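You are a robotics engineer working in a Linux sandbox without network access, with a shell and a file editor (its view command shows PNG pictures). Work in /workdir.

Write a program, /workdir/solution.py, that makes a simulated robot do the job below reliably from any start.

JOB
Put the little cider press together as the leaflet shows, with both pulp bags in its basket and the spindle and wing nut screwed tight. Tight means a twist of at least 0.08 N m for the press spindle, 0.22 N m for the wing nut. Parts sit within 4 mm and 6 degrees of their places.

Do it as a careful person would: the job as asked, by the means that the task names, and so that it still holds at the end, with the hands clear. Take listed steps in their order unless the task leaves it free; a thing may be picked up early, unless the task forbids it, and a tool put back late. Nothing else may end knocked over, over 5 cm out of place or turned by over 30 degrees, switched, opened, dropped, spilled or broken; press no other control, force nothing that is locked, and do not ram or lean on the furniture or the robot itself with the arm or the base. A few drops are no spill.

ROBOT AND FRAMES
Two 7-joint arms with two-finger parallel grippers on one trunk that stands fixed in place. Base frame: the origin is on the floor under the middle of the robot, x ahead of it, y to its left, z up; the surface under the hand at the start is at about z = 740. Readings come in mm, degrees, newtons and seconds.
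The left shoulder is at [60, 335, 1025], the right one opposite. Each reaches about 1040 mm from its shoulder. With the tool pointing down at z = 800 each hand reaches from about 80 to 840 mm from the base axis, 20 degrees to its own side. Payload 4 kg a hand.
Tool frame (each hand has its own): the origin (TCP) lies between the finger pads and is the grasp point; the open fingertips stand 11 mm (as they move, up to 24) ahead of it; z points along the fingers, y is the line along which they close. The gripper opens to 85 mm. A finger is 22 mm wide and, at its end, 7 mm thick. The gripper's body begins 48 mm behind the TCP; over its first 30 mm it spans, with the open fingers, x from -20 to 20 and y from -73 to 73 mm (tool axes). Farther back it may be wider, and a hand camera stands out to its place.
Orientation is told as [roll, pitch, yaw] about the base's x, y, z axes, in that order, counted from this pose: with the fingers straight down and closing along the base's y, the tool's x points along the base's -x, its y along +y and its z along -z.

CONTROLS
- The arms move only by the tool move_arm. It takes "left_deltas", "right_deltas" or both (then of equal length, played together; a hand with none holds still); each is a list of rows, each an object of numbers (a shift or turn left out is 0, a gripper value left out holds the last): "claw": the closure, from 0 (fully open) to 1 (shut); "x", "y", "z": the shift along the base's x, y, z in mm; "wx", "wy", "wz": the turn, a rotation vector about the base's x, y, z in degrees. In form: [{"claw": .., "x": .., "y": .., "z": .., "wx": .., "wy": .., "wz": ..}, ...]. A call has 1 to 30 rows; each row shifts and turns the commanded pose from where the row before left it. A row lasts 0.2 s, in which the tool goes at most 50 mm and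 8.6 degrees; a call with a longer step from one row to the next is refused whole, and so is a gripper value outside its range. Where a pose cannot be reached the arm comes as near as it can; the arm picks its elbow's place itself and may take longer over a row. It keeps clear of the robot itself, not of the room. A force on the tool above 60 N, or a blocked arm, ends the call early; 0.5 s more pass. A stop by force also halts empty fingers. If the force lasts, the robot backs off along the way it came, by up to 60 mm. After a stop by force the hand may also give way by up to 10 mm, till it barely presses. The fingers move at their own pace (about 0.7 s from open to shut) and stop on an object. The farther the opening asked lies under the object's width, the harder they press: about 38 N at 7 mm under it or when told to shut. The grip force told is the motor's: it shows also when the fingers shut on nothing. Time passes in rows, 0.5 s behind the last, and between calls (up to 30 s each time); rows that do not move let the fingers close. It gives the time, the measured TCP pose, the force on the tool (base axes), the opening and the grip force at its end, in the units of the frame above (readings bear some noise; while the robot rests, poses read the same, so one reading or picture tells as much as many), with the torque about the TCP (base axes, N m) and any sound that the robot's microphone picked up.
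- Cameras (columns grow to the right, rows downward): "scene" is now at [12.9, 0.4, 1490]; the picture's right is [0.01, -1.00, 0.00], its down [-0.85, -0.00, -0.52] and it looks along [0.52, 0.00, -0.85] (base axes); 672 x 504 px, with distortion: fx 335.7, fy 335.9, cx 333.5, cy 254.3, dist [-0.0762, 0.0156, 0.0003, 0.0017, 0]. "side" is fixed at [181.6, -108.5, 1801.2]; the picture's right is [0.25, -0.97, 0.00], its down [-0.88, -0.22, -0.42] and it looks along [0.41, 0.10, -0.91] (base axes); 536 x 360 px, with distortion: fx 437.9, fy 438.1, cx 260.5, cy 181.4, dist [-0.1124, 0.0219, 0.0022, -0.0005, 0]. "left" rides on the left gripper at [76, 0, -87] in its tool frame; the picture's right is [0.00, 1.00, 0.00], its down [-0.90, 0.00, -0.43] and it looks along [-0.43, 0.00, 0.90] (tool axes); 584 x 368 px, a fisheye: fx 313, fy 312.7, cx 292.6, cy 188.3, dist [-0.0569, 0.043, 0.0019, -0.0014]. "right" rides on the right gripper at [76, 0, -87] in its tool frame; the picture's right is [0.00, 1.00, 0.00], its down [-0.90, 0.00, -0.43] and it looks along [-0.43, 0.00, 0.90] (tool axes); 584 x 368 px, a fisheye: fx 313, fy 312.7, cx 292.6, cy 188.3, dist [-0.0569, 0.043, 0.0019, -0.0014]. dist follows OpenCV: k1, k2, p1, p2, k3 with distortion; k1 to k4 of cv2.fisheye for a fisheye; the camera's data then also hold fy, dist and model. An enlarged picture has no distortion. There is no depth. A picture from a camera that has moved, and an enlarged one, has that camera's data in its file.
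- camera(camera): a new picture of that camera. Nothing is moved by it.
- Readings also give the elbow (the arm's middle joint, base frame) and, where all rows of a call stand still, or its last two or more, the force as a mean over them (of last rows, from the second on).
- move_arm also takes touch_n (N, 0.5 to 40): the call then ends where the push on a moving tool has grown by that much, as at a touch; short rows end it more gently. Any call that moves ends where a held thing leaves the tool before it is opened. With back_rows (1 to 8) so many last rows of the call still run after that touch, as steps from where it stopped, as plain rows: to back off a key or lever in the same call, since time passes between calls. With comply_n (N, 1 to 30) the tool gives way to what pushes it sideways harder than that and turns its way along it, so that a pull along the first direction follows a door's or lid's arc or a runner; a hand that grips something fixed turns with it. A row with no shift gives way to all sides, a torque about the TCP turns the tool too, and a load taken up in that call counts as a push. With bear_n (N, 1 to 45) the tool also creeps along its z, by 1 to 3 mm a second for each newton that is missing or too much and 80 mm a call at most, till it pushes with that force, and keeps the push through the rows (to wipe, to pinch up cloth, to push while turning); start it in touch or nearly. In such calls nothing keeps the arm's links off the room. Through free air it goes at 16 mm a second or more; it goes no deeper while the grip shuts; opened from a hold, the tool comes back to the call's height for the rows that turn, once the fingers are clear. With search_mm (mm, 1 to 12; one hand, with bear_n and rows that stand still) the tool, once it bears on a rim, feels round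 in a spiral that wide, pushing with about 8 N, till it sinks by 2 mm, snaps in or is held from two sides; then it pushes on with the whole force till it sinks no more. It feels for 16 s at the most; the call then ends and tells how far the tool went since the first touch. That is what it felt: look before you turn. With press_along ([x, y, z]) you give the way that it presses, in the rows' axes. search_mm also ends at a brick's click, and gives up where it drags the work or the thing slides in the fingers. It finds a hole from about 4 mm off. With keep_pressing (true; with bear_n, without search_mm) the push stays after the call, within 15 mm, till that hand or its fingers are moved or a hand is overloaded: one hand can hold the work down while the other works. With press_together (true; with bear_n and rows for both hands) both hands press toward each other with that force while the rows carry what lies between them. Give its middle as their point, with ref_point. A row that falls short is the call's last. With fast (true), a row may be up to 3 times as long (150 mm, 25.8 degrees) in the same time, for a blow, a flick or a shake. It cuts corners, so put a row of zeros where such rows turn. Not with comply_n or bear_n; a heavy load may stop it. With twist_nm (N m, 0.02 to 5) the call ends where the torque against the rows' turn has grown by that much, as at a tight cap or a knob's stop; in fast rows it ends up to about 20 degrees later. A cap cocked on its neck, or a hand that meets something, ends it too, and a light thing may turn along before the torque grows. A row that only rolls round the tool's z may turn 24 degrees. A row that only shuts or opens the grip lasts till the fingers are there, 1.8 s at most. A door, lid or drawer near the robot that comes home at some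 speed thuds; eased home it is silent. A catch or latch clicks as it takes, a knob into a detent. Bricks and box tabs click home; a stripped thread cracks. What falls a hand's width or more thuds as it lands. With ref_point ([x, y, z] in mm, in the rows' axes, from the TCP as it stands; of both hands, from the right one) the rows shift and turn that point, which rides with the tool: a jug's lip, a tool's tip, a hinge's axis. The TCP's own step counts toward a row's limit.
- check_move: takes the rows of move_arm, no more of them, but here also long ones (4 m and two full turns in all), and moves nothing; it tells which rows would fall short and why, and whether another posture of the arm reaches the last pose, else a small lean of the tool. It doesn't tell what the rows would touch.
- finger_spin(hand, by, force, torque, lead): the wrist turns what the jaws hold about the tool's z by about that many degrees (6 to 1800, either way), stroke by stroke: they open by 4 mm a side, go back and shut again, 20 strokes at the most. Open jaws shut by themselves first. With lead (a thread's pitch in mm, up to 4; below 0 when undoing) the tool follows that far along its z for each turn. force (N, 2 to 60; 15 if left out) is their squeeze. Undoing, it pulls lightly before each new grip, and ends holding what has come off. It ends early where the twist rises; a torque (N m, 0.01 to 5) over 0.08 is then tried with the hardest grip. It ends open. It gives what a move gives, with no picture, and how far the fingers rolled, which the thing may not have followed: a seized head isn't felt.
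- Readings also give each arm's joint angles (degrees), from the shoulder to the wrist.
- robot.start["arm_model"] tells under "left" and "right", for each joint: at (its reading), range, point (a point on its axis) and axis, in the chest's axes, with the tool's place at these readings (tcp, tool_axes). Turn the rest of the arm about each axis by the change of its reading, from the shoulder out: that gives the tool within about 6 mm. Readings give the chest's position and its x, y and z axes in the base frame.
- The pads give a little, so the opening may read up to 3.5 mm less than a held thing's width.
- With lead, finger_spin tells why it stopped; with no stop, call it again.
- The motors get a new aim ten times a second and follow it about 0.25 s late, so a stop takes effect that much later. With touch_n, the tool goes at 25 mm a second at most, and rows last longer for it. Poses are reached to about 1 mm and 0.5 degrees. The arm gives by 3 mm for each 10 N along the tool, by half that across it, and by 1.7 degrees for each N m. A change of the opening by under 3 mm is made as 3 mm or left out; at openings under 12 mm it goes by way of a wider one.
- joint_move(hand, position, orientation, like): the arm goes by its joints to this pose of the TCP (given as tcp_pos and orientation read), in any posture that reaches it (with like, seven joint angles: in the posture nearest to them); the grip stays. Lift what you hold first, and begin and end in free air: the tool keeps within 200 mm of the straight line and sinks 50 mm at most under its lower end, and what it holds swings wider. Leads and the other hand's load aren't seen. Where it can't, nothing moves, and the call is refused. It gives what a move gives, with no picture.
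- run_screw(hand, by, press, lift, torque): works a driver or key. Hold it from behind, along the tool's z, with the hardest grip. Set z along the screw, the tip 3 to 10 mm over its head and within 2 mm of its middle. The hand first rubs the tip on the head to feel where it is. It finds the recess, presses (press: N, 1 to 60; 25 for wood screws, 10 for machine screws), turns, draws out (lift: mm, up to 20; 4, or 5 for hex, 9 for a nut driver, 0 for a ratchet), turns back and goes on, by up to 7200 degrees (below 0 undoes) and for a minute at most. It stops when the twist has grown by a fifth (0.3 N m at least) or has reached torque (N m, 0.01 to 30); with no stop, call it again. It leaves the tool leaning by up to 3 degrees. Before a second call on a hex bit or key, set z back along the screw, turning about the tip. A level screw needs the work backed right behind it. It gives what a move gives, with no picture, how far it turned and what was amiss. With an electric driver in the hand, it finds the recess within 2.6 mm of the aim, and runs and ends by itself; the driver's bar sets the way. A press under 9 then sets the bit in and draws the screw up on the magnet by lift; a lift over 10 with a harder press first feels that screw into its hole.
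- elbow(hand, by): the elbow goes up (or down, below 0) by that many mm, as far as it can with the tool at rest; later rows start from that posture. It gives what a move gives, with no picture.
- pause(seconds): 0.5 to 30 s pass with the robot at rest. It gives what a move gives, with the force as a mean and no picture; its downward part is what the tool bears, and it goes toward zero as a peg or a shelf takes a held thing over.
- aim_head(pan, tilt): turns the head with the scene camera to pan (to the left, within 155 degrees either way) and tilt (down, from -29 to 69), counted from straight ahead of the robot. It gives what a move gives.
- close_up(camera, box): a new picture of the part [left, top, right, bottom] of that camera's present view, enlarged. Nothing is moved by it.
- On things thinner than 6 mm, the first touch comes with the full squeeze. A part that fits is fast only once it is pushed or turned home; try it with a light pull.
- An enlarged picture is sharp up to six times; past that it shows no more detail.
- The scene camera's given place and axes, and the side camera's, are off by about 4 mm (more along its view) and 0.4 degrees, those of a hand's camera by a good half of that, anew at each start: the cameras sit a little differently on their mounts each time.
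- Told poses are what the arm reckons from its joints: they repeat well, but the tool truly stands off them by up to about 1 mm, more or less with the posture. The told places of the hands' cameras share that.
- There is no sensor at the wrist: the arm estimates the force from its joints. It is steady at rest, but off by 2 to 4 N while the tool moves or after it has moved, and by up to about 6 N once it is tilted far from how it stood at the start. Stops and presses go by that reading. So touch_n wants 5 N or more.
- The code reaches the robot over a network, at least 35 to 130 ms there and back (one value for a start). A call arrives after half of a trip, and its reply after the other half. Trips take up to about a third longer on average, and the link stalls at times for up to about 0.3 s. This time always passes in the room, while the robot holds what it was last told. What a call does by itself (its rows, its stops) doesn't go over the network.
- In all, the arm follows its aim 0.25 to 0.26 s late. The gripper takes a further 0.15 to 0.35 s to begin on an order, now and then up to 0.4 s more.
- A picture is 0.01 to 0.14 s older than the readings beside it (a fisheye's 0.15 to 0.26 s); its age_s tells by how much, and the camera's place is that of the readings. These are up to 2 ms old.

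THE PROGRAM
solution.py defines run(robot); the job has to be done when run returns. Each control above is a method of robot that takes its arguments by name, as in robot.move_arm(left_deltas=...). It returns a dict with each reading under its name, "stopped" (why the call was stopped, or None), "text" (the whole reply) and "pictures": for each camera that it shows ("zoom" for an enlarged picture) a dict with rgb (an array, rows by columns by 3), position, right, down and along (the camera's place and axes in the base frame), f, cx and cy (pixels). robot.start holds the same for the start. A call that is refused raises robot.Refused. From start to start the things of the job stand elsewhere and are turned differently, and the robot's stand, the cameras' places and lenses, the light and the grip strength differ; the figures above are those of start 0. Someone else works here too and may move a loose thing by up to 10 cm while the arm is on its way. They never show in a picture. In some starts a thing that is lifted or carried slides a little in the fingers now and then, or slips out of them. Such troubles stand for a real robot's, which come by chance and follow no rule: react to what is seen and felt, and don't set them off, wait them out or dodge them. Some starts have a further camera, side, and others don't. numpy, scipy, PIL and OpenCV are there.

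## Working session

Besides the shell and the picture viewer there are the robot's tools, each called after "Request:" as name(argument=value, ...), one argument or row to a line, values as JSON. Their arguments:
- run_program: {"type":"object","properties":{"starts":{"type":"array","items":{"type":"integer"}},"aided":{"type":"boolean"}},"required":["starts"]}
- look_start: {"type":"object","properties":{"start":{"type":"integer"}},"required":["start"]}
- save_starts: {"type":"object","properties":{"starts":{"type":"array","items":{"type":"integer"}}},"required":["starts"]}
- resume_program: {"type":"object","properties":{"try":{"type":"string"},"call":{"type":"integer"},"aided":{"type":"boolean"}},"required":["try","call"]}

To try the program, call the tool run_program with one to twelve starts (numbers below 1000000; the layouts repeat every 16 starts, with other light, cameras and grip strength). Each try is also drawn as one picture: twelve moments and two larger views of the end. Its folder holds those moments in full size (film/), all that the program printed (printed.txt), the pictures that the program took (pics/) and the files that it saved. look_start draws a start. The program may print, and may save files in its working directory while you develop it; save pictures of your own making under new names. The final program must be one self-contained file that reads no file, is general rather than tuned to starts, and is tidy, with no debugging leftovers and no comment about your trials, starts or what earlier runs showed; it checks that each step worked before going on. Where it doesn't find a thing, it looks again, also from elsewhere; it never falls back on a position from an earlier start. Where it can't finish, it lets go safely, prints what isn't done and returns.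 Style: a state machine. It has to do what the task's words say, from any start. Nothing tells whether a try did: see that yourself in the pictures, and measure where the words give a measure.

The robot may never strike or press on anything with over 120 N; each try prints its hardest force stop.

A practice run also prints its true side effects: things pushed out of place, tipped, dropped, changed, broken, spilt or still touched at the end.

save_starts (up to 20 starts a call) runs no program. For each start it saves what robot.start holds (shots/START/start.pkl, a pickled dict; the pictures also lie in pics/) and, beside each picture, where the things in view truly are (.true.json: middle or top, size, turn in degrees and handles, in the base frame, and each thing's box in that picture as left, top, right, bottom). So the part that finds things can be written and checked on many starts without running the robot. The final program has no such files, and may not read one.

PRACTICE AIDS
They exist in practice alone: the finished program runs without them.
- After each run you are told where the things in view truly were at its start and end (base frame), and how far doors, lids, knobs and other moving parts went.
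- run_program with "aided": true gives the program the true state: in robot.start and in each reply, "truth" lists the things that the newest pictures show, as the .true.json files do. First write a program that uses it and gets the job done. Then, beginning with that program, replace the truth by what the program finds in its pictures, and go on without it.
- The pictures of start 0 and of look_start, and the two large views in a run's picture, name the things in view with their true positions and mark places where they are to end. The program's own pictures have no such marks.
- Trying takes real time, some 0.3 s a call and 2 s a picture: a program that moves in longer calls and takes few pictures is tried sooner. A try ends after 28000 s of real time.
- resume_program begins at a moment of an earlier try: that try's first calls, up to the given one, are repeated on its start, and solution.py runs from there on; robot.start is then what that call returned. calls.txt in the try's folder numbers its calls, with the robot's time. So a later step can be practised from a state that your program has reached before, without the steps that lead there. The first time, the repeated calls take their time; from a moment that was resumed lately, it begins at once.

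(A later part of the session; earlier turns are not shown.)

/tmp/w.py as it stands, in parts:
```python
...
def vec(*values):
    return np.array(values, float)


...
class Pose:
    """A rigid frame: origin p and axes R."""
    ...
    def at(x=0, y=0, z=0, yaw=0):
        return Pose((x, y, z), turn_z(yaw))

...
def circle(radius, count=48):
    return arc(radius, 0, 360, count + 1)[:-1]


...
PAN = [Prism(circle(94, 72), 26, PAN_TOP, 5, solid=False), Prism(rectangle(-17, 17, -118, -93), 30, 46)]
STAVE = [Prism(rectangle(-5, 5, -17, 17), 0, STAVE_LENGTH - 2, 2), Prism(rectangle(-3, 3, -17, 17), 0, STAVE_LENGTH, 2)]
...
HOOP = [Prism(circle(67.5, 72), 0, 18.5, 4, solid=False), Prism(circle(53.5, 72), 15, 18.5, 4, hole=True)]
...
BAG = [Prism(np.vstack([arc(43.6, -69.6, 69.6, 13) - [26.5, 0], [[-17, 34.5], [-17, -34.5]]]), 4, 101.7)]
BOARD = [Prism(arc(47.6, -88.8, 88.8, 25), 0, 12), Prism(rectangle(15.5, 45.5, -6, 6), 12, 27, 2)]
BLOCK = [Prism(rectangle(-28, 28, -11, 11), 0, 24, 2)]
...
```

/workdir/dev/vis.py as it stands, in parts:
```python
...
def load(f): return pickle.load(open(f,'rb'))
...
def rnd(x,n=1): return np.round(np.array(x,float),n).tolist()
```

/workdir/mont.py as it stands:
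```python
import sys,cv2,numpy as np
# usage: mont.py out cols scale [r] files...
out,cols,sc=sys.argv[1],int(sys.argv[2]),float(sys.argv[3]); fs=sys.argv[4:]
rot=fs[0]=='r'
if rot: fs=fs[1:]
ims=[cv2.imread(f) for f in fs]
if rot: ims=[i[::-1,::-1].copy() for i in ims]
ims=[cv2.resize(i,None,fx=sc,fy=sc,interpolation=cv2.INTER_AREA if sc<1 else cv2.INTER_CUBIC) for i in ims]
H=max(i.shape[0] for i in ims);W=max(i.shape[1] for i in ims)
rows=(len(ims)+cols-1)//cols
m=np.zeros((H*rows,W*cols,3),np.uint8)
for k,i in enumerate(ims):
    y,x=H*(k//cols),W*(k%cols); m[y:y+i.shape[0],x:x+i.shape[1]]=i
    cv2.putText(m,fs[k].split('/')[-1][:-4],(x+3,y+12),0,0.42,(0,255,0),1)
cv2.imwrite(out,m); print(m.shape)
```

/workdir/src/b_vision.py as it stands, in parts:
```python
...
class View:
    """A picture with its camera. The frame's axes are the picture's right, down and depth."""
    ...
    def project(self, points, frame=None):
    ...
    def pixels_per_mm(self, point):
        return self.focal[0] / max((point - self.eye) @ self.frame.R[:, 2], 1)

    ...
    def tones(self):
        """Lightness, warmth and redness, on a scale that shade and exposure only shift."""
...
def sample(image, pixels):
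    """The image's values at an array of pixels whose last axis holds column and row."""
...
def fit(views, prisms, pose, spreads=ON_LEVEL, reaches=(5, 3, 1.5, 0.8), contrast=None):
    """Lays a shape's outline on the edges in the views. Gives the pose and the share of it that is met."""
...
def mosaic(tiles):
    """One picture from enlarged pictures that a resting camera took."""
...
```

Request:
run_program(
  starts=[16,17,18,19,21,22,23,25,26,27,30,31],
)

```text
start 16: the program ran to its end; ended at 7 s after 7 calls; force stops 0; side effects: none; picture: runs/022_start16/film.png
truly, at the start (base frame, mm): cider press pan middle [533.0, -9.0, 767.0], turned -172.0 degrees; oak stave middle [466.0, 335.0, 805.0], turned -90.0 degrees; oak stave middle [466.0, 285.0, 805.0], turned -90.0 degrees; oak stave middle [466.0, 235.0, 805.0], turned -90.0 degrees; oak stave middle [466.0, 185.0, 805.0], turned -90.0 degrees; oak stave middle [521.0, 335.0, 805.0], turned -90.0 degrees; oak stave middle [521.0, 285.0, 805.0], turned -90.0 degrees; oak stave middle [521.0, 235.0, 805.0], turned -90.0 degrees; oak stave middle [521.0, 185.0, 805.0], turned -90.0 degrees; basket hoop middle [703.0, 282.0, 749.0], turned 2.0 degrees; pulp bag middle [735.0, -206.0, 792.0], turned -134.0 degrees; half round board middle [675.0, -489.0, 753.0], turned -102.0 degrees; pressing block middle [785.0, -353.0, 752.0], turned 101.0 degrees; pulp bag middle [732.0, -28.0, 792.0], turned -151.0 degrees; half round board middle [452.0, -209.0, 753.0], turned -155.0 degrees; pressing block middle [600.0, -198.0, 752.0], turned 102.0 degrees
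truly, at the end (base frame, mm): cider press pan middle [533.0, -9.0, 767.0], turned -172.0 degrees; oak stave middle [466.0, 335.0, 805.0], turned -90.0 degrees; oak stave middle [466.0, 285.0, 805.0], turned -90.0 degrees; oak stave middle [466.0, 235.0, 805.0], turned -90.0 degrees; oak stave middle [466.0, 185.0, 805.0], turned -90.0 degrees; oak stave middle [521.0, 335.0, 805.0], turned -90.0 degrees; oak stave middle [521.0, 285.0, 805.0], turned -90.0 degrees; oak stave middle [521.0, 235.0, 805.0], turned -90.0 degrees; oak stave middle [521.0, 185.0, 805.0], turned -90.0 degrees; basket hoop middle [703.0, 282.0, 749.0], turned 2.0 degrees; pulp bag middle [735.0, -206.0, 792.0], turned -134.0 degrees; half round board middle [675.0, -489.0, 753.0], turned -102.0 degrees; pressing block middle [785.0, -353.0, 752.0], turned 101.0 degrees; pulp bag middle [732.0, -28.0, 792.0], turned -151.0 degrees; half round board middle [452.0, -209.0, 753.0], turned -155.0 degrees; pressing block middle [600.0, -198.0, 752.0], turned 102.0 degrees

start 17: the program ran to its end; ended at 7 s after 7 calls; force stops 0; side effects: none; picture: runs/022_start17/film.png
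truly, at the start (base frame, mm): cider press pan middle [501.0, 170.0, 767.0], turned -92.0 degrees; oak stave middle [416.0, 485.0, 805.0], turned -90.0 degrees; oak stave middle [416.0, 435.0, 805.0], turned -90.0 degrees; oak stave middle [416.0, 385.0, 805.0], turned -90.0 degrees; oak stave middle [416.0, 335.0, 805.0], turned -90.0 degrees; oak stave middle [471.0, 485.0, 805.0], turned -90.0 degrees; oak stave middle [471.0, 435.0, 805.0], turned -90.0 degrees; oak stave middle [471.0, 385.0, 805.0], turned -90.0 degrees; oak stave middle [471.0, 335.0, 805.0], turned -90.0 degrees; basket hoop middle [658.0, 445.0, 749.0], turned 171.0 degrees; pulp bag middle [662.0, 91.0, 792.0], turned 8.0 degrees; half round board middle [597.0, -298.0, 753.0], turned 49.0 degrees; pressing block middle [448.0, -201.0, 752.0], turned 91.0 degrees; pulp bag middle [638.0, -57.0, 792.0], turned 150.0 degrees; half round board middle [501.0, 17.0, 753.0], turned -79.0 degrees; pressing block middle [402.0, -11.0, 752.0], turned 76.0 degrees
truly, at the end (base frame, mm): cider press pan middle [501.0, 170.0, 767.0], turned -92.0 degrees; oak stave middle [416.0, 485.0, 805.0], turned -90.0 degrees; oak stave middle [416.0, 435.0, 805.0], turned -90.0 degrees; oak stave middle [416.0, 385.0, 805.0], turned -90.0 degrees; oak stave middle [416.0, 335.0, 805.0], turned -90.0 degrees; oak stave middle [471.0, 485.0, 805.0], turned -90.0 degrees; oak stave middle [471.0, 435.0, 805.0], turned -90.0 degrees; oak stave middle [471.0, 385.0, 805.0], turned -90.0 degrees; oak stave middle [471.0, 335.0, 805.0], turned -90.0 degrees; basket hoop middle [658.0, 445.0, 749.0], turned 171.0 degrees; pulp bag middle [662.0, 91.0, 792.0], turned 8.0 degrees; half round board middle [597.0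, -298.0, 753.0], turned 49.0 degrees; pressing block middle [448.0, -201.0, 752.0], turned 91.0 degrees; pulp bag middle [638.0, -57.0, 792.0], turned 150.0 degrees; half round board middle [501.0, 17.0, 753.0], turned -79.0 degrees; pressing block middle [402.0, -11.0, 752.0], turned 76.0 degrees

start 18: the program ran to its end; ended at 7 s after 7 calls; force stops 0; side effects: none; picture: runs/022_start18/film.png
truly, at the start (base frame, mm): cider press pan middle [701.0, 79.0, 767.0], turned 82.0 degrees; oak stave middle [516.0, 385.0, 805.0], turned -90.0 degrees; oak stave middle [516.0, 335.0, 805.0], turned -90.0 degrees; oak stave middle [516.0, 285.0, 805.0], turned -90.0 degrees; oak stave middle [516.0, 235.0, 805.0], turned -90.0 degrees; oak stave middle [571.0, 385.0, 805.0], turned -90.0 degrees; oak stave middle [571.0, 335.0, 805.0], turned -90.0 degrees; oak stave middle [571.0, 285.0, 805.0], turned -90.0 degrees; oak stave middle [571.0, 235.0, 805.0], turned -90.0 degrees; basket hoop middle [695.0, 393.0, 749.0], turned -97.0 degrees; pulp bag middle [834.0, -113.0, 792.0], turned 175.0 degrees; half round board middle [721.0, -110.0, 753.0], turned -72.0 degrees; pressing block middle [715.0, -342.0, 752.0], turned 45.0 degrees; pulp bag middle [704.0, -425.0, 792.0], turned -73.0 degrees; half round board middle [530.0, -320.0, 753.0], turned 65.0 degrees; pressing block middle [639.0, -182.0, 752.0], turned 84.0 degrees
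truly, at the end (base frame, mm): cider press pan middle [701.0, 79.0, 767.0], turned 82.0 degrees; oak stave middle [516.0, 385.0, 805.0], turned -90.0 degrees; oak stave middle [516.0, 335.0, 805.0], turned -90.0 degrees; oak stave middle [516.0, 285.0, 805.0], turned -90.0 degrees; oak stave middle [516.0, 235.0, 805.0], turned -90.0 degrees; oak stave middle [571.0, 385.0, 805.0], turned -90.0 degrees; oak stave middle [571.0, 335.0, 805.0], turned -90.0 degrees; oak stave middle [571.0, 285.0, 805.0], turned -90.0 degrees; oak stave middle [571.0, 235.0, 805.0], turned -90.0 degrees; basket hoop middle [695.0, 393.0, 749.0], turned -97.0 degrees; pulp bag middle [834.0, -113.0, 792.0], turned 175.0 degrees; half round board middle [721.0, -110.0, 753.0], turned -72.0 degrees; pressing block middle [715.0, -342.0, 752.0], turned 45.0 degrees; pulp bag middle [704.0, -425.0, 792.0], turned -73.0 degrees; half round board middle [530.0, -320.0, 753.0], turned 65.0 degrees; pressing block middle [639.0, -182.0, 752.0], turned 84.0 degrees

start 19: the program ran to its end; ended at 7 s after 7 calls; force stops 0; side effects: none; picture: runs/022_start19/film.png
truly, at the start (base frame, mm): cider press pan middle [501.0, 102.0, 767.0], turned 165.0 degrees; oak stave middle [415.0, 435.0, 805.0], turned -90.0 degrees; oak stave middle [415.0, 385.0, 805.0], turned -90.0 degrees; oak stave middle [415.0, 335.0, 805.0], turned -90.0 degrees; oak stave middle [415.0, 285.0, 805.0], turned -90.0 degrees; oak stave middle [470.0, 435.0, 805.0], turned -90.0 degrees; oak stave middle [470.0, 385.0, 805.0], turned -90.0 degrees; oak stave middle [470.0, 335.0, 805.0], turned -90.0 degrees; oak stave middle [470.0, 285.0, 805.0], turned -90.0 degrees; basket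 hoop middle [626.0, 478.0, 749.0], turned 7.0 degrees; pulp bag middle [783.0, -140.0, 792.0], turned 146.0 degrees; half round board middle [421.0, -377.0, 753.0], turned 80.0 degrees; pressing block middle [693.0, -288.0, 752.0], turned 68.0 degrees; pulp bag middle [649.0, -117.0, 792.0], turned -29.0 degrees; half round board middle [470.0, -273.0, 753.0], turned -135.0 degrees; pressing block middle [598.0, -300.0, 752.0], turned -55.0 degrees
truly, at the end (base frame, mm): cider press pan middle [501.0, 102.0, 767.0], turned 165.0 degrees; oak stave middle [415.0, 435.0, 805.0], turned -90.0 degrees; oak stave middle [415.0, 385.0, 805.0], turned -90.0 degrees; oak stave middle [415.0, 335.0, 805.0], turned -90.0 degrees; oak stave middle [415.0, 285.0, 805.0], turned -90.0 degrees; oak stave middle [470.0, 435.0, 805.0], turned -90.0 degrees; oak stave middle [470.0, 385.0, 805.0], turned -90.0 degrees; oak stave middle [470.0, 335.0, 805.0], turned -90.0 degrees; oak stave middle [470.0, 285.0, 805.0], turned -90.0 degrees; basket hoop middle [626.0, 478.0, 749.0], turned 7.0 degrees; pulp bag middle [783.0, -140.0, 792.0], turned 146.0 degrees; half round board middle [421.0, -377.0, 753.0], turned 80.0 degrees; pressing block middle [693.0, -288.0, 752.0], turned 68.0 degrees; pulp bag middle [649.0, -117.0, 792.0], turned -29.0 degrees; half round board middle [470.0, -273.0, 753.0], turned -135.0 degrees; pressing block middle [598.0, -300.0, 752.0], turned -55.0 degrees

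start 21: the program ran to its end; ended at 7 s after 7 calls; force stops 0; side effects: none; picture: runs/022_start21/film.png
truly, at the start (base frame, mm): cider press pan middle [485.0, 108.0, 767.0], turned -90.0 degrees; oak stave middle [366.0, 485.0, 805.0], turned -90.0 degrees; oak stave middle [366.0, 435.0, 805.0], turned -90.0 degrees; oak stave middle [366.0, 385.0, 805.0], turned -90.0 degrees; oak stave middle [366.0, 335.0, 805.0], turned -90.0 degrees; oak stave middle [421.0, 485.0, 805.0], turned -90.0 degrees; oak stave middle [421.0, 435.0, 805.0], turned -90.0 degrees; oak stave middle [421.0, 385.0, 805.0], turned -90.0 degrees; oak stave middle [421.0, 335.0, 805.0], turned -90.0 degrees; basket hoop middle [608.0, 456.0, 749.0], turned 94.0 degrees; pulp bag middle [571.0, -47.0, 792.0], turned 122.0 degrees; half round board middle [314.0, 166.0, 753.0], turned -6.0 degrees; pressing block middle [404.0, -135.0, 752.0], turned 99.0 degrees; pulp bag middle [441.0, -265.0, 792.0], turned -179.0 degrees; half round board middle [618.0, -341.0, 753.0], turned 15.0 degrees; pressing block middle [674.0, -91.0, 752.0], turned -55.0 degrees
truly, at the end (base frame, mm): cider press pan middle [485.0, 108.0, 767.0], turned -90.0 degrees; oak stave middle [366.0, 485.0, 805.0], turned -90.0 degrees; oak stave middle [366.0, 435.0, 805.0], turned -90.0 degrees; oak stave middle [366.0, 385.0, 805.0], turned -90.0 degrees; oak stave middle [366.0, 335.0, 805.0], turned -90.0 degrees; oak stave middle [421.0, 485.0, 805.0], turned -90.0 degrees; oak stave middle [421.0, 435.0, 805.0], turned -90.0 degrees; oak stave middle [421.0, 385.0, 805.0], turned -90.0 degrees; oak stave middle [421.0, 335.0, 805.0], turned -90.0 degrees; basket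 hoop middle [608.0, 456.0, 749.0], turned 94.0 degrees; pulp bag middle [571.0, -47.0, 792.0], turned 122.0 degrees; half round board middle [314.0, 166.0, 753.0], turned -6.0 degrees; pressing block middle [404.0, -135.0, 752.0], turned 99.0 degrees; pulp bag middle [441.0, -265.0, 792.0], turned -179.0 degrees; half round board middle [618.0, -341.0, 753.0], turned 15.0 degrees; pressing block middle [674.0, -91.0, 752.0], turned -55.0 degrees

start 22: the program ran to its end; ended at 7 s after 7 calls; force stops 0; side effects: none; picture: runs/022_start22/film.png
truly, at the start (base frame, mm): cider press pan middle [604.0, 163.0, 767.0], turned 95.0 degrees; oak stave middle [466.0, 485.0, 805.0], turned -90.0 degrees; oak stave middle [466.0, 435.0, 805.0], turned -90.0 degrees; oak stave middle [466.0, 385.0, 805.0], turned -90.0 degrees; oak stave middle [466.0, 335.0, 805.0], turned -90.0 degrees; oak stave middle [521.0, 485.0, 805.0], turned -90.0 degrees; oak stave middle [521.0, 435.0, 805.0], turned -90.0 degrees; oak stave middle [521.0, 385.0, 805.0], turned -90.0 degrees; oak stave middle [521.0, 335.0, 805.0], turned -90.0 degrees; basket hoop middle [722.0, 420.0, 749.0], turned -98.0 degrees; pulp bag middle [740.0, -6.0, 792.0], turned 27.0 degrees; half round board middle [628.0, -57.0, 753.0], turned -123.0 degrees; pressing block middle [523.0, -21.0, 752.0], turned 97.0 degrees; pulp bag middle [466.0, -261.0, 792.0], turned -41.0 degrees; half round board middle [440.0, -77.0, 753.0], turned 90.0 degrees; pressing block middle [444.0, -146.0, 752.0], turned 21.0 degrees
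truly, at the end (base frame, mm): cider press pan middle [604.0, 163.0, 767.0], turned 95.0 degrees; oak stave middle [466.0, 485.0, 805.0], turned -90.0 degrees; oak stave middle [466.0, 435.0, 805.0], turned -90.0 degrees; oak stave middle [466.0, 385.0, 805.0], turned -90.0 degrees; oak stave middle [466.0, 335.0, 805.0], turned -90.0 degrees; oak stave middle [521.0, 485.0, 805.0], turned -90.0 degrees; oak stave middle [521.0, 435.0, 805.0], turned -90.0 degrees; oak stave middle [521.0, 385.0, 805.0], turned -90.0 degrees; oak stave middle [521.0, 335.0, 805.0], turned -90.0 degrees; basket hoop middle [722.0, 420.0, 749.0], turned -98.0 degrees; pulp bag middle [740.0, -6.0, 792.0], turned 27.0 degrees; half round board middle [628.0, -57.0, 753.0], turned -123.0 degrees; pressing block middle [523.0, -21.0, 752.0], turned 97.0 degrees; pulp bag middle [466.0, -261.0, 792.0], turned -41.0 degrees; half round board middle [440.0, -77.0, 753.0], turned 90.0 degrees; pressing block middle [444.0, -146.0, 752.0], turned 21.0 degrees

start 23: the program ran to its end; ended at 7 s after 7 calls; force stops 0; side effects: none; picture: runs/022_start23/film.png
truly, at the start (base frame, mm): cider press pan middle [671.0, 78.0, 767.0], turned 1.0 degrees; oak stave middle [466.0, 385.0, 805.0], turned -90.0 degrees; oak stave middle [466.0, 335.0, 805.0], turned -90.0 degrees; oak stave middle [466.0, 285.0, 805.0], turned -90.0 degrees; oak stave middle [466.0, 235.0, 805.0], turned -90.0 degrees; oak stave middle [521.0, 385.0, 805.0], turned -90.0 degrees; oak stave middle [521.0, 335.0, 805.0], turned -90.0 degrees; oak stave middle [521.0, 285.0, 805.0], turned -90.0 degrees; oak stave middle [521.0, 235.0, 805.0], turned -90.0 degrees; basket hoop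 middle [658.0, 348.0, 749.0], turned 27.0 degrees; pulp bag middle [726.0, -123.0, 792.0], turned 116.0 degrees; half round board middle [484.0, -154.0, 753.0], turned -1.0 degrees; pressing block middle [656.0, -400.0, 752.0], turned 132.0 degrees; pulp bag middle [464.0, -335.0, 792.0], turned -176.0 degrees; half round board middle [464.0, -23.0, 753.0], turned 166.0 degrees; pressing block middle [715.0, -268.0, 752.0], turned 123.0 degrees
truly, at the end (base frame, mm): cider press pan middle [671.0, 78.0, 767.0], turned 1.0 degrees; oak stave middle [466.0, 385.0, 805.0], turned -90.0 degrees; oak stave middle [466.0, 335.0, 805.0], turned -90.0 degrees; oak stave middle [466.0, 285.0, 805.0], turned -90.0 degrees; oak stave middle [466.0, 235.0, 805.0], turned -90.0 degrees; oak stave middle [521.0, 385.0, 805.0], turned -90.0 degrees; oak stave middle [521.0, 335.0, 805.0], turned -90.0 degrees; oak stave middle [521.0, 285.0, 805.0], turned -90.0 degrees; oak stave middle [521.0, 235.0, 805.0], turned -90.0 degrees; basket hoop middle [658.0, 348.0, 749.0], turned 27.0 degrees; pulp bag middle [726.0, -123.0, 792.0], turned 116.0 degrees; half round board middle [484.0, -154.0, 753.0], turned -1.0 degrees; pressing block middle [656.0, -400.0, 752.0], turned 132.0 degrees; pulp bag middle [464.0, -335.0, 792.0], turned -176.0 degrees; half round board middle [464.0, -23.0, 753.0], turned 166.0 degrees; pressing block middle [715.0, -268.0, 752.0], turned 123.0 degrees

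start 25: the program ran to its end; ended at 7 s after 7 calls; force stops 0; side effects: none; picture: runs/022_start25/film.png
truly, at the start (base frame, mm): cider press pan middle [622.0, 63.0, 767.0], turned -12.0 degrees; oak stave middle [465.0, 385.0, 805.0], turned -90.0 degrees; oak stave middle [465.0, 335.0, 805.0], turned -90.0 degrees; oak stave middle [465.0, 285.0, 805.0], turned -90.0 degrees; oak stave middle [465.0, 235.0, 805.0], turned -90.0 degrees; oak stave middle [520.0, 385.0, 805.0], turned -90.0 degrees; oak stave middle [520.0, 335.0, 805.0], turned -90.0 degrees; oak stave middle [520.0, 285.0, 805.0], turned -90.0 degrees; oak stave middle [520.0, 235.0, 805.0], turned -90.0 degrees; basket hoop middle [684.0, 411.0, 749.0], turned 56.0 degrees; pulp bag middle [647.0, -216.0, 792.0], turned 115.0 degrees; half round board middle [427.0, -193.0, 753.0], turned 180.0 degrees; pressing block middle [741.0, -234.0, 752.0], turned 160.0 degrees; pulp bag middle [773.0, -71.0, 792.0], turned 2.0 degrees; half round board middle [509.0, -324.0, 753.0], turned -85.0 degrees; pressing block middle [525.0, -210.0, 752.0], turned 30.0 degrees
truly, at the end (base frame, mm): cider press pan middle [622.0, 63.0, 767.0], turned -12.0 degrees; oak stave middle [465.0, 385.0, 805.0], turned -90.0 degrees; oak stave middle [465.0, 335.0, 805.0], turned -90.0 degrees; oak stave middle [465.0, 285.0, 805.0], turned -90.0 degrees; oak stave middle [465.0, 235.0, 805.0], turned -90.0 degrees; oak stave middle [520.0, 385.0, 805.0], turned -90.0 degrees; oak stave middle [520.0, 335.0, 805.0], turned -90.0 degrees; oak stave middle [520.0, 285.0, 805.0], turned -90.0 degrees; oak stave middle [520.0, 235.0, 805.0], turned -90.0 degrees; basket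 hoop middle [684.0, 411.0, 749.0], turned 56.0 degrees; pulp bag middle [647.0, -216.0, 792.0], turned 115.0 degrees; half round board middle [427.0, -193.0, 753.0], turned 180.0 degrees; pressing block middle [741.0, -234.0, 752.0], turned 160.0 degrees; pulp bag middle [773.0, -71.0, 792.0], turned 2.0 degrees; half round board middle [509.0, -324.0, 753.0], turned -85.0 degrees; pressing block middle [525.0, -210.0, 752.0], turned 30.0 degrees

start 26: the program ran to its end; ended at 7 s after 7 calls; force stops 0; side effects: none; picture: runs/022_start26/film.png
truly, at the start (base frame, mm): cider press pan middle [494.0, 161.0, 767.0], turned 79.0 degrees; oak stave middle [416.0, 485.0, 805.0], turned -90.0 degrees; oak stave middle [416.0, 435.0, 805.0], turned -90.0 degrees; oak stave middle [416.0, 385.0, 805.0], turned -90.0 degrees; oak stave middle [416.0, 335.0, 805.0], turned -90.0 degrees; oak stave middle [471.0, 485.0, 805.0], turned -90.0 degrees; oak stave middle [471.0, 435.0, 805.0], turned -90.0 degrees; oak stave middle [471.0, 385.0, 805.0], turned -90.0 degrees; oak stave middle [471.0, 335.0, 805.0], turned -90.0 degrees; basket hoop middle [655.0, 489.0, 749.0], turned -127.0 degrees; pulp bag middle [687.0, 25.0, 792.0], turned 6.0 degrees; half round board middle [573.0, -92.0, 753.0], turned 43.0 degrees; pressing block middle [447.0, -205.0, 752.0], turned 74.0 degrees; pulp bag middle [335.0, -112.0, 792.0], turned 158.0 degrees; half round board middle [728.0, -145.0, 753.0], turned -160.0 degrees; pressing block middle [432.0, -44.0, 752.0], turned 2.0 degrees
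truly, at the end (base frame, mm): cider press pan middle [494.0, 161.0, 767.0], turned 79.0 degrees; oak stave middle [416.0, 485.0, 805.0], turned -90.0 degrees; oak stave middle [416.0, 435.0, 805.0], turned -90.0 degrees; oak stave middle [416.0, 385.0, 805.0], turned -90.0 degrees; oak stave middle [416.0, 335.0, 805.0], turned -90.0 degrees; oak stave middle [471.0, 485.0, 805.0], turned -90.0 degrees; oak stave middle [471.0, 435.0, 805.0], turned -90.0 degrees; oak stave middle [471.0, 385.0, 805.0], turned -90.0 degrees; oak stave middle [471.0, 335.0, 805.0], turned -90.0 degrees; basket hoop middle [655.0, 489.0, 749.0], turned -127.0 degrees; pulp bag middle [687.0, 25.0, 792.0], turned 6.0 degrees; half round board middle [573.0, -92.0, 753.0], turned 43.0 degrees; pressing block middle [447.0, -205.0, 752.0], turned 74.0 degrees; pulp bag middle [335.0, -112.0, 792.0], turned 158.0 degrees; half round board middle [728.0, -145.0, 753.0], turned -160.0 degrees; pressing block middle [432.0, -44.0, 752.0], turned 2.0 degrees

start 27: the program ran to its end; ended at 13 s after 8 calls; force stops 0; side effects: none; picture: runs/022_start27/film.png
truly, at the start (base frame, mm): cider press pan middle [610.0, 199.0, 767.0], turned 115.0 degrees; oak stave middle [515.0, 535.0, 805.0], turned -90.0 degrees; oak stave middle [515.0, 485.0, 805.0], turned -90.0 degrees; oak stave middle [515.0, 435.0, 805.0], turned -90.0 degrees; oak stave middle [515.0, 385.0, 805.0], turned -90.0 degrees; oak stave middle [570.0, 535.0, 805.0], turned -90.0 degrees; oak stave middle [570.0, 485.0, 805.0], turned -90.0 degrees; oak stave middle [570.0, 435.0, 805.0], turned -90.0 degrees; oak stave middle [570.0, 385.0, 805.0], turned -90.0 degrees; basket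 hoop middle [735.0, 487.0, 749.0], turned -167.0 degrees; pulp bag middle [799.0, 138.0, 792.0], turned -145.0 degrees; half round board middle [471.0, -2.0, 753.0], turned 152.0 degrees; pressing block middle [466.0, -162.0, 752.0], turned 30.0 degrees; pulp bag middle [576.0, -37.0, 792.0], turned -117.0 degrees; half round board middle [511.0, -298.0, 753.0], turned -54.0 degrees; pressing block middle [709.0, -231.0, 752.0], turned 84.0 degrees
truly, at the end (base frame, mm): cider press pan middle [610.0, 199.0, 767.0], turned 115.0 degrees; oak stave middle [515.0, 535.0, 805.0], turned -90.0 degrees; oak stave middle [515.0, 485.0, 805.0], turned -90.0 degrees; oak stave middle [515.0, 435.0, 805.0], turned -90.0 degrees; oak stave middle [515.0, 385.0, 805.0], turned -90.0 degrees; oak stave middle [570.0, 535.0, 805.0], turned -90.0 degrees; oak stave middle [570.0, 485.0, 805.0], turned -90.0 degrees; oak stave middle [570.0, 435.0, 805.0], turned -90.0 degrees; oak stave middle [570.0, 385.0, 805.0], turned -90.0 degrees; basket hoop middle [735.0, 487.0, 749.0], turned -167.0 degrees; pulp bag middle [799.0, 138.0, 792.0], turned -145.0 degrees; half round board middle [471.0, -2.0, 753.0], turned 152.0 degrees; pressing block middle [466.0, -162.0, 752.0], turned 30.0 degrees; pulp bag middle [576.0, -37.0, 792.0], turned -117.0 degrees; half round board middle [511.0, -298.0, 753.0], turned -54.0 degrees; pressing block middle [709.0, -231.0, 752.0], turned 84.0 degrees

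start 30: the program ran to its end; ended at 7 s after 7 calls; force stops 0; side effects: none; picture: runs/022_start30/film.png
truly, at the start (base frame, mm): cider press pan middle [596.0, 66.0, 767.0], turned -83.0 degrees; oak stave middle [516.0, 385.0, 805.0], turned -90.0 degrees; oak stave middle [516.0, 335.0, 805.0], turned -90.0 degrees; oak stave middle [516.0, 285.0, 805.0], turned -90.0 degrees; oak stave middle [516.0, 235.0, 805.0], turned -90.0 degrees; oak stave middle [571.0, 385.0, 805.0], turned -90.0 degrees; oak stave middle [571.0, 335.0, 805.0], turned -90.0 degrees; oak stave middle [571.0, 285.0, 805.0], turned -90.0 degrees; oak stave middle [571.0, 235.0, 805.0], turned -90.0 degrees; basket hoop middle [757.0, 449.0, 749.0], turned 97.0 degrees; pulp bag middle [794.0, 40.0, 792.0], turned 32.0 degrees; half round board middle [541.0, -124.0, 753.0], turned -69.0 degrees; pressing block middle [797.0, -162.0, 752.0], turned 17.0 degrees; pulp bag middle [736.0, -299.0, 792.0], turned -18.0 degrees; half round board middle [582.0, -223.0, 753.0], turned -94.0 degrees; pressing block middle [742.0, -66.0, 752.0], turned -88.0 degrees
truly, at the end (base frame, mm): cider press pan middle [596.0, 66.0, 767.0], turned -83.0 degrees; oak stave middle [516.0, 385.0, 805.0], turned -90.0 degrees; oak stave middle [516.0, 335.0, 805.0], turned -90.0 degrees; oak stave middle [516.0, 285.0, 805.0], turned -90.0 degrees; oak stave middle [516.0, 235.0, 805.0], turned -90.0 degrees; oak stave middle [571.0, 385.0, 805.0], turned -90.0 degrees; oak stave middle [571.0, 335.0, 805.0], turned -90.0 degrees; oak stave middle [571.0, 285.0, 805.0], turned -90.0 degrees; oak stave middle [571.0, 235.0, 805.0], turned -90.0 degrees; basket hoop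 middle [757.0, 449.0, 749.0], turned 97.0 degrees; pulp bag middle [794.0, 40.0, 792.0], turned 32.0 degrees; half round board middle [541.0, -124.0, 753.0], turned -69.0 degrees; pressing block middle [797.0, -162.0, 752.0], turned 17.0 degrees; pulp bag middle [736.0, -299.0, 792.0], turned -18.0 degrees; half round board middle [582.0, -223.0, 753.0], turned -94.0 degrees; pressing block middle [742.0, -66.0, 752.0], turned -88.0 degrees

start 31: the program ran to its end; ended at 14 s after 8 calls; force stops 0; side effects: none; picture: runs/022_start31/film.png
truly, at the start (base frame, mm): cider press pan middle [496.0, 189.0, 767.0], turned -1.0 degrees; oak stave middle [466.0, 485.0, 805.0], turned -90.0 degrees; oak stave middle [466.0, 435.0, 805.0], turned -90.0 degrees; oak stave middle [466.0, 385.0, 805.0], turned -90.0 degrees; oak stave middle [466.0, 335.0, 805.0], turned -90.0 degrees; oak stave middle [521.0, 485.0, 805.0], turned -90.0 degrees; oak stave middle [521.0, 435.0, 805.0], turned -90.0 degrees; oak stave middle [521.0, 385.0, 805.0], turned -90.0 degrees; oak stave middle [521.0, 335.0, 805.0], turned -90.0 degrees; basket hoop middle [671.0, 477.0, 749.0], turned 26.0 degrees; pulp bag middle [653.0, -107.0, 792.0], turned 166.0 degrees; half round board middle [699.0, 138.0, 753.0], turned 83.0 degrees; pressing block middle [587.0, -198.0, 752.0], turned 121.0 degrees; pulp bag middle [453.0, -183.0, 792.0], turned -147.0 degrees; half round board middle [644.0, -310.0, 753.0], turned -106.0 degrees; pressing block middle [553.0, 14.0, 752.0], turned -25.0 degrees
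truly, at the end (base frame, mm): cider press pan middle [496.0, 189.0, 767.0], turned -1.0 degrees; oak stave middle [466.0, 485.0, 805.0], turned -90.0 degrees; oak stave middle [466.0, 435.0, 805.0], turned -90.0 degrees; oak stave middle [466.0, 385.0, 805.0], turned -90.0 degrees; oak stave middle [466.0, 335.0, 805.0], turned -90.0 degrees; oak stave middle [521.0, 485.0, 805.0], turned -90.0 degrees; oak stave middle [521.0, 435.0, 805.0], turned -90.0 degrees; oak stave middle [521.0, 385.0, 805.0], turned -90.0 degrees; oak stave middle [521.0, 335.0, 805.0], turned -90.0 degrees; basket hoop middle [671.0, 477.0, 749.0], turned 26.0 degrees; pulp bag middle [653.0, -107.0, 792.0], turned 166.0 degrees; half round board middle [699.0, 138.0, 753.0], turned 83.0 degrees; pressing block middle [587.0, -198.0, 752.0], turned 121.0 degrees; pulp bag middle [453.0, -183.0, 792.0], turned -147.0 degrees; half round board middle [644.0, -310.0, 753.0], turned -106.0 degrees; pressing block middle [553.0, 14.0, 752.0], turned -25.0 degrees
```

```bash
cd /workdir && python mont.py /tmp/m.png 3 0.45 runs/022_start*/mosaic.png
```

```text
(916, 2109, 3)
```

View /tmp/m.png

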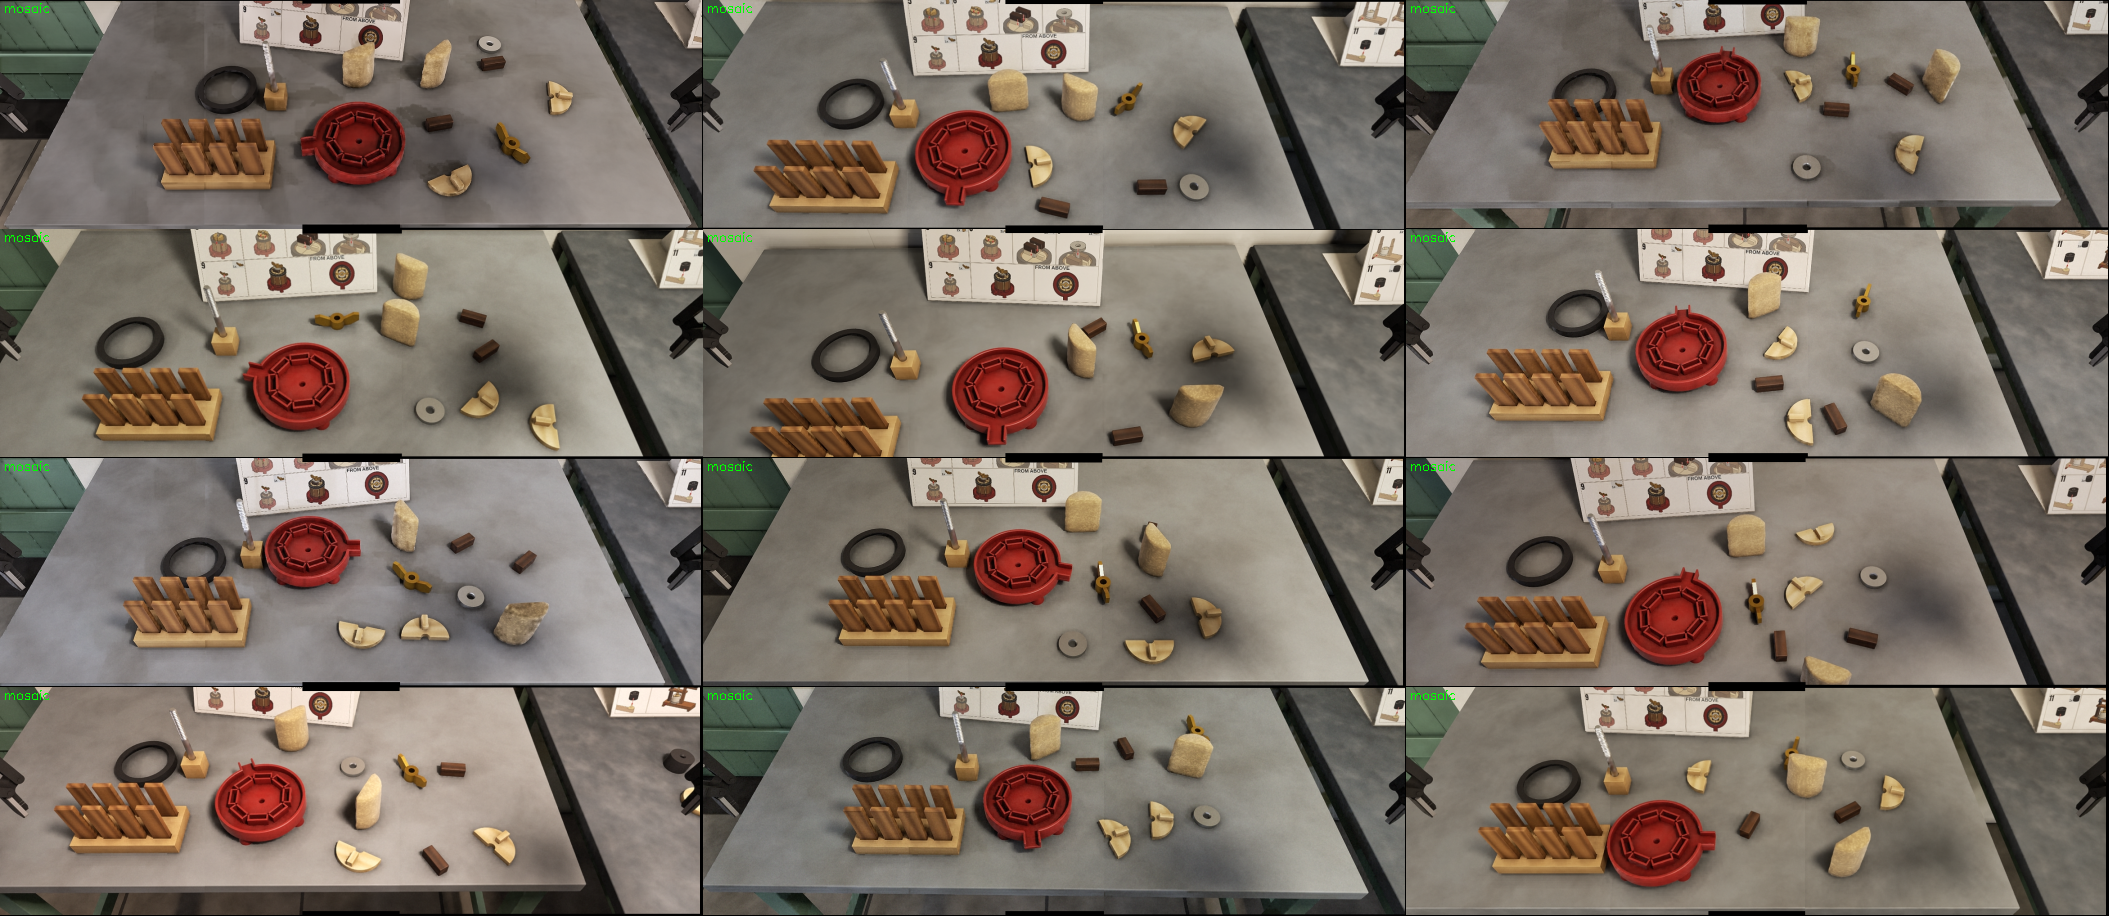

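```bash
cd /workdir && cat >> dev/vis.py <<'EOF'
import json
def truth(s):
    out=[]
    for t in json.load(open(f'/workdir/shots/{s%16}/pics/000_scene.true.json'))['things']:
        n=[k for k in ('pan','stave','hoop','bag','board','block') if k in t['name']][0]
        p=Pose.at(t['centre'][0],t['centre'][1],t['foot_top_z'][0],t['yaw']+(90 if n=='stave' else 0))
        if n=='pan': p=p*Pose.at(0,12)
        if n=='board': p=p*Pose.at(-24)
        out.append((n,p))
    return out
EOF
cat > /tmp/t.py <<'EOF'
exec(open('/workdir/dev/vis.py').read())
SH=dict(pan=PAN,stave=STAVE,hoop=HOOP,bag=BAG,board=BOARD,block=BLOCK)
st={k:[] for k in SH}
for f in sorted(glob.glob('/workdir/runs/022_start*/mosaic.pkl')):
    s=int(f.split('start')[1].split('/')[0]); v=View(load(f)); T=v.tones()
    g=np.array([(x,y,740) for x in range(400,800,10) for y in range(-400,500,10)],float); t=sample(T,v.project(g)); base=np.median(t,0); T=T-base
    print(s,'table',rnd(base,2),rnd(np.percentile(t-base,[10,85],axis=0),2),'ppm',round(v.pixels_per_mm(vec(600,0,740)),2))
    for n,p in truth(s):
        p,q=fit([v],SH[n],p,(8,8,0,0,0,1),reaches=(8,5,3,2))
        if q<.5: continue
        m=np.zeros(T.shape[:2],np.uint8); pr=SH[n][0]
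        if n=='hoop': pts=v.project(p(np.c_[circle(60),np.full(48,18.5)])); st[n].append(sample(T,pts)); continue
        pts=np.vstack([np.c_[pr.outline,np.full(len(pr.outline),z)] for z in (pr.z0,pr.z1)])
        cv2.fillConvexPoly(m,cv2.convexHull(np.round(v.project(p(pts))).astype(np.int32)),1); m=cv2.erode(m,np.ones((5,5)))
        if m.sum(): st[n].append(T[m>0])
for n in st:
    a=np.vstack(st[n]); med=np.array([np.median(x,0) for x in st[n]])
    print(n,len(st[n]),'L',rnd(np.percentile(a[:,0],[3,50,97]),2),'W',rnd(np.percentile(a[:,1],[3,50,97]),2),'R',rnd(np.percentile(a[:,2],[3,50,97]),2),'R-.5W',rnd(np.percentile(a[:,2]-.5*a[:,1],[3,50,97]),2),'medL',rnd([med[:,0].min(),med[:,0].max()],2),'medW',rnd([med[:,1].min(),med[:,1].max()],2))
EOF
timeout 300 python /tmp/t.py; python mont.py /tmp/m.png 2 1.3 runs/002_start8/pics/000_scene.png runs/002_start8/pics/000_side.png
```

```text
16 table [4.68, 0.13, 0.07] [[-0.72, -0.05, -0.02], [0.19, 0.69, 0.32]] ppm 1.01
17 table [4.88, 0.11, 0.04] [[-0.66, -0.03, -0.01], [0.16, 0.67, 0.3]] ppm 1.01
18 table [4.79, 0.14, 0.07] [[-0.63, -0.06, -0.02], [0.15, 0.67, 0.3]] ppm 1.01
19 table [4.9, 0.15, 0.05] [[-0.65, -0.03, -0.01], [0.16, 0.81, 0.36]] ppm 1.01
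21 table [4.9, 0.15, 0.05] [[-0.68, -0.02, -0.01], [0.14, 0.57, 0.26]] ppm 1.01
22 table [4.99, 0.13, 0.06] [[-0.69, -0.03, -0.01], [0.13, 0.67, 0.3]] ppm 1.01
23 table [4.9, 0.07, 0.04] [[-0.66, -0.05, -0.02], [0.14, 0.67, 0.31]] ppm 1.01
25 table [4.85, 0.17, 0.06] [[-0.73, -0.03, -0.02], [0.17, 0.78, 0.36]] ppm 1.01
26 table [4.88, 0.18, 0.09] [[-0.64, -0.04, -0.01], [0.12, 0.64, 0.3]] ppm 1.01
27 table [5.13, 0.16, 0.09] [[-0.81, -0.03, -0.01], [0.11, 0.66, 0.27]] ppm 1.01
30 table [4.8, 0.1, 0.03] [[-0.64, -0.06, -0.02], [0.17, 0.71, 0.34]] ppm 1.01
31 table [4.86, 0.18, 0.07] [[-0.63, -0.02, -0.01], [0.13, 0.73, 0.33]] ppm 1.01
pan 9 L [-1.53, -0.69, -0.25] W [0.73, 1.11, 1.39] R [0.71, 1.04, 1.33] R-.5W [0.35, 0.48, 0.64] medL [-0.77, -0.64] medW [1.03, 1.16]
stave 83 L [-0.81, -0.31, 0.18] W [0.51, 0.76, 0.95] R [0.16, 0.34, 0.42] R-.5W [-0.09, -0.04, 0.01] medL [-0.65, 0.03] medW [0.61, 0.92]
hoop 11 L [-1.17, -0.95, -0.36] W [-0.0, 0.04, 0.63] R [0.01, 0.04, 0.27] R-.5W [-0.02, 0.02, 0.04] medL [-1.09, -0.85] medW [0.01, 0.07]
bag 22 L [-0.42, 0.19, 0.46] W [0.19, 0.35, 0.46] R [0.04, 0.1, 0.16] R-.5W [-0.1, -0.07, -0.02] medL [-0.11, 0.43] medW [0.27, 0.43]
board 22 L [-0.54, 0.29, 0.5] W [0.16, 0.37, 0.58] R [0.02, 0.1, 0.2] R-.5W [-0.11, -0.09, -0.05] medL [-0.11, 0.53] medW [0.23, 0.5]
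block 19 L [-1.49, -0.7, -0.33] W [0.21, 0.44, 0.59] R [0.13, 0.27, 0.33] R-.5W [0.01, 0.04, 0.09] medL [-1.07, 0.31] medW [0.3, 0.56]
(655, 1748, 3)
```

View /tmp/m.png

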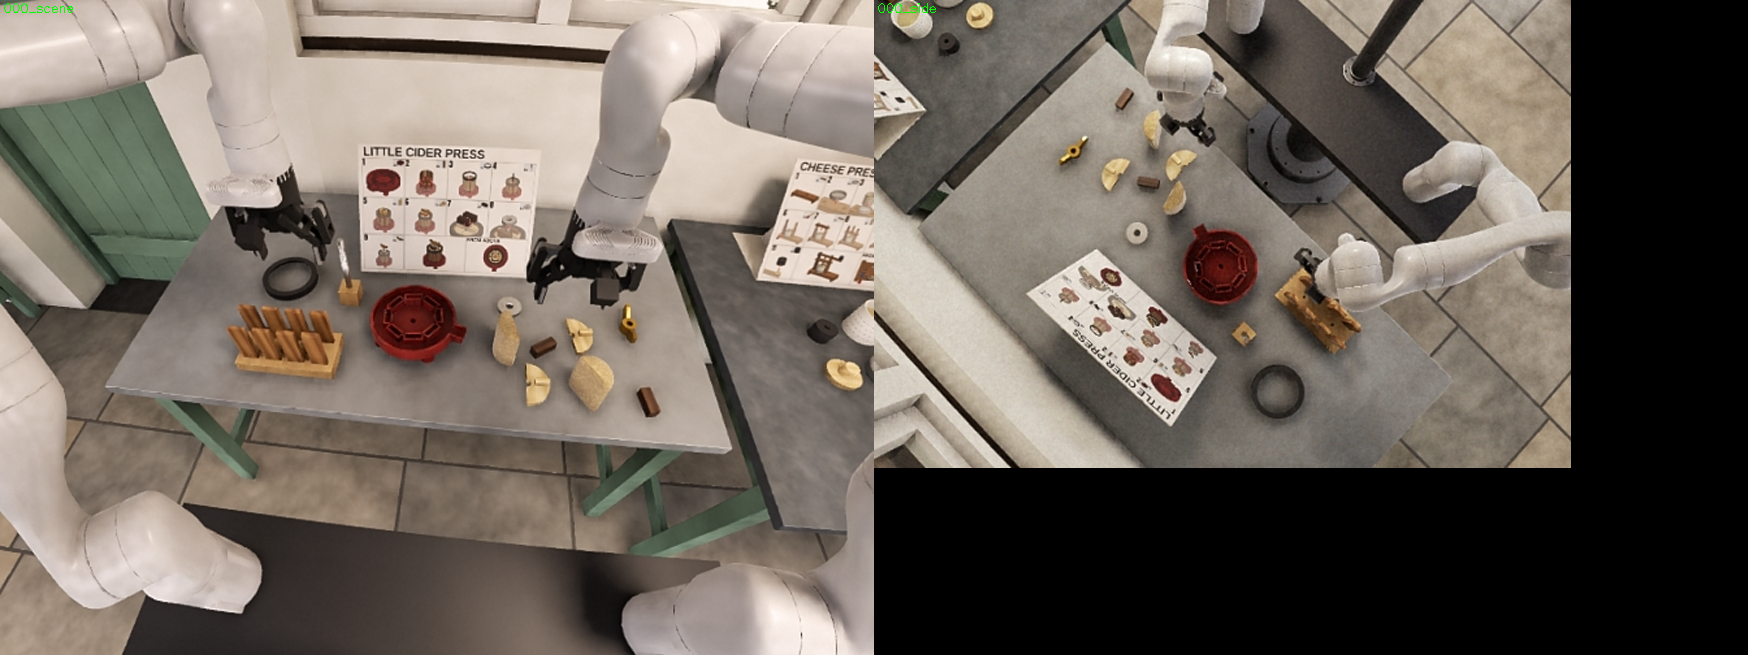

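```bash
cd /workdir && cat > /tmp/t.py <<'EOF'
exec(open('/workdir/dev/vis.py').read())
P=load('/workdir/shots/8/start.pkl')['pictures']; a,b=View(P['scene']),View(P['side'])
def T(u,w):
    r=least_squares(lambda X:np.r_[a.project(X)-vec(*u)/1.3,b.project(X)-vec(w[0]-874,w[1])/1.3],vec(850,0,850)); return rnd(r.x),round(r.cost,1)
print('TL',T((358,144),(1172,427)),'TR',T((541,148),(1027,294)),'BL',T((361,271),(1218,356)),'BR',T((532,279),(1096,249)))
EOF
timeout 60 python /tmp/t.py
```

```text
TL ([905.9, 268.7, 1016.4], np.float64(2.0)) TR ([927.9, -145.1, 1018.1], np.float64(2.4)) BL ([752.0, 259.3, 764.4], np.float64(4.5)) BR ([782.0, -162.3, 749.1], np.float64(0.0))
```

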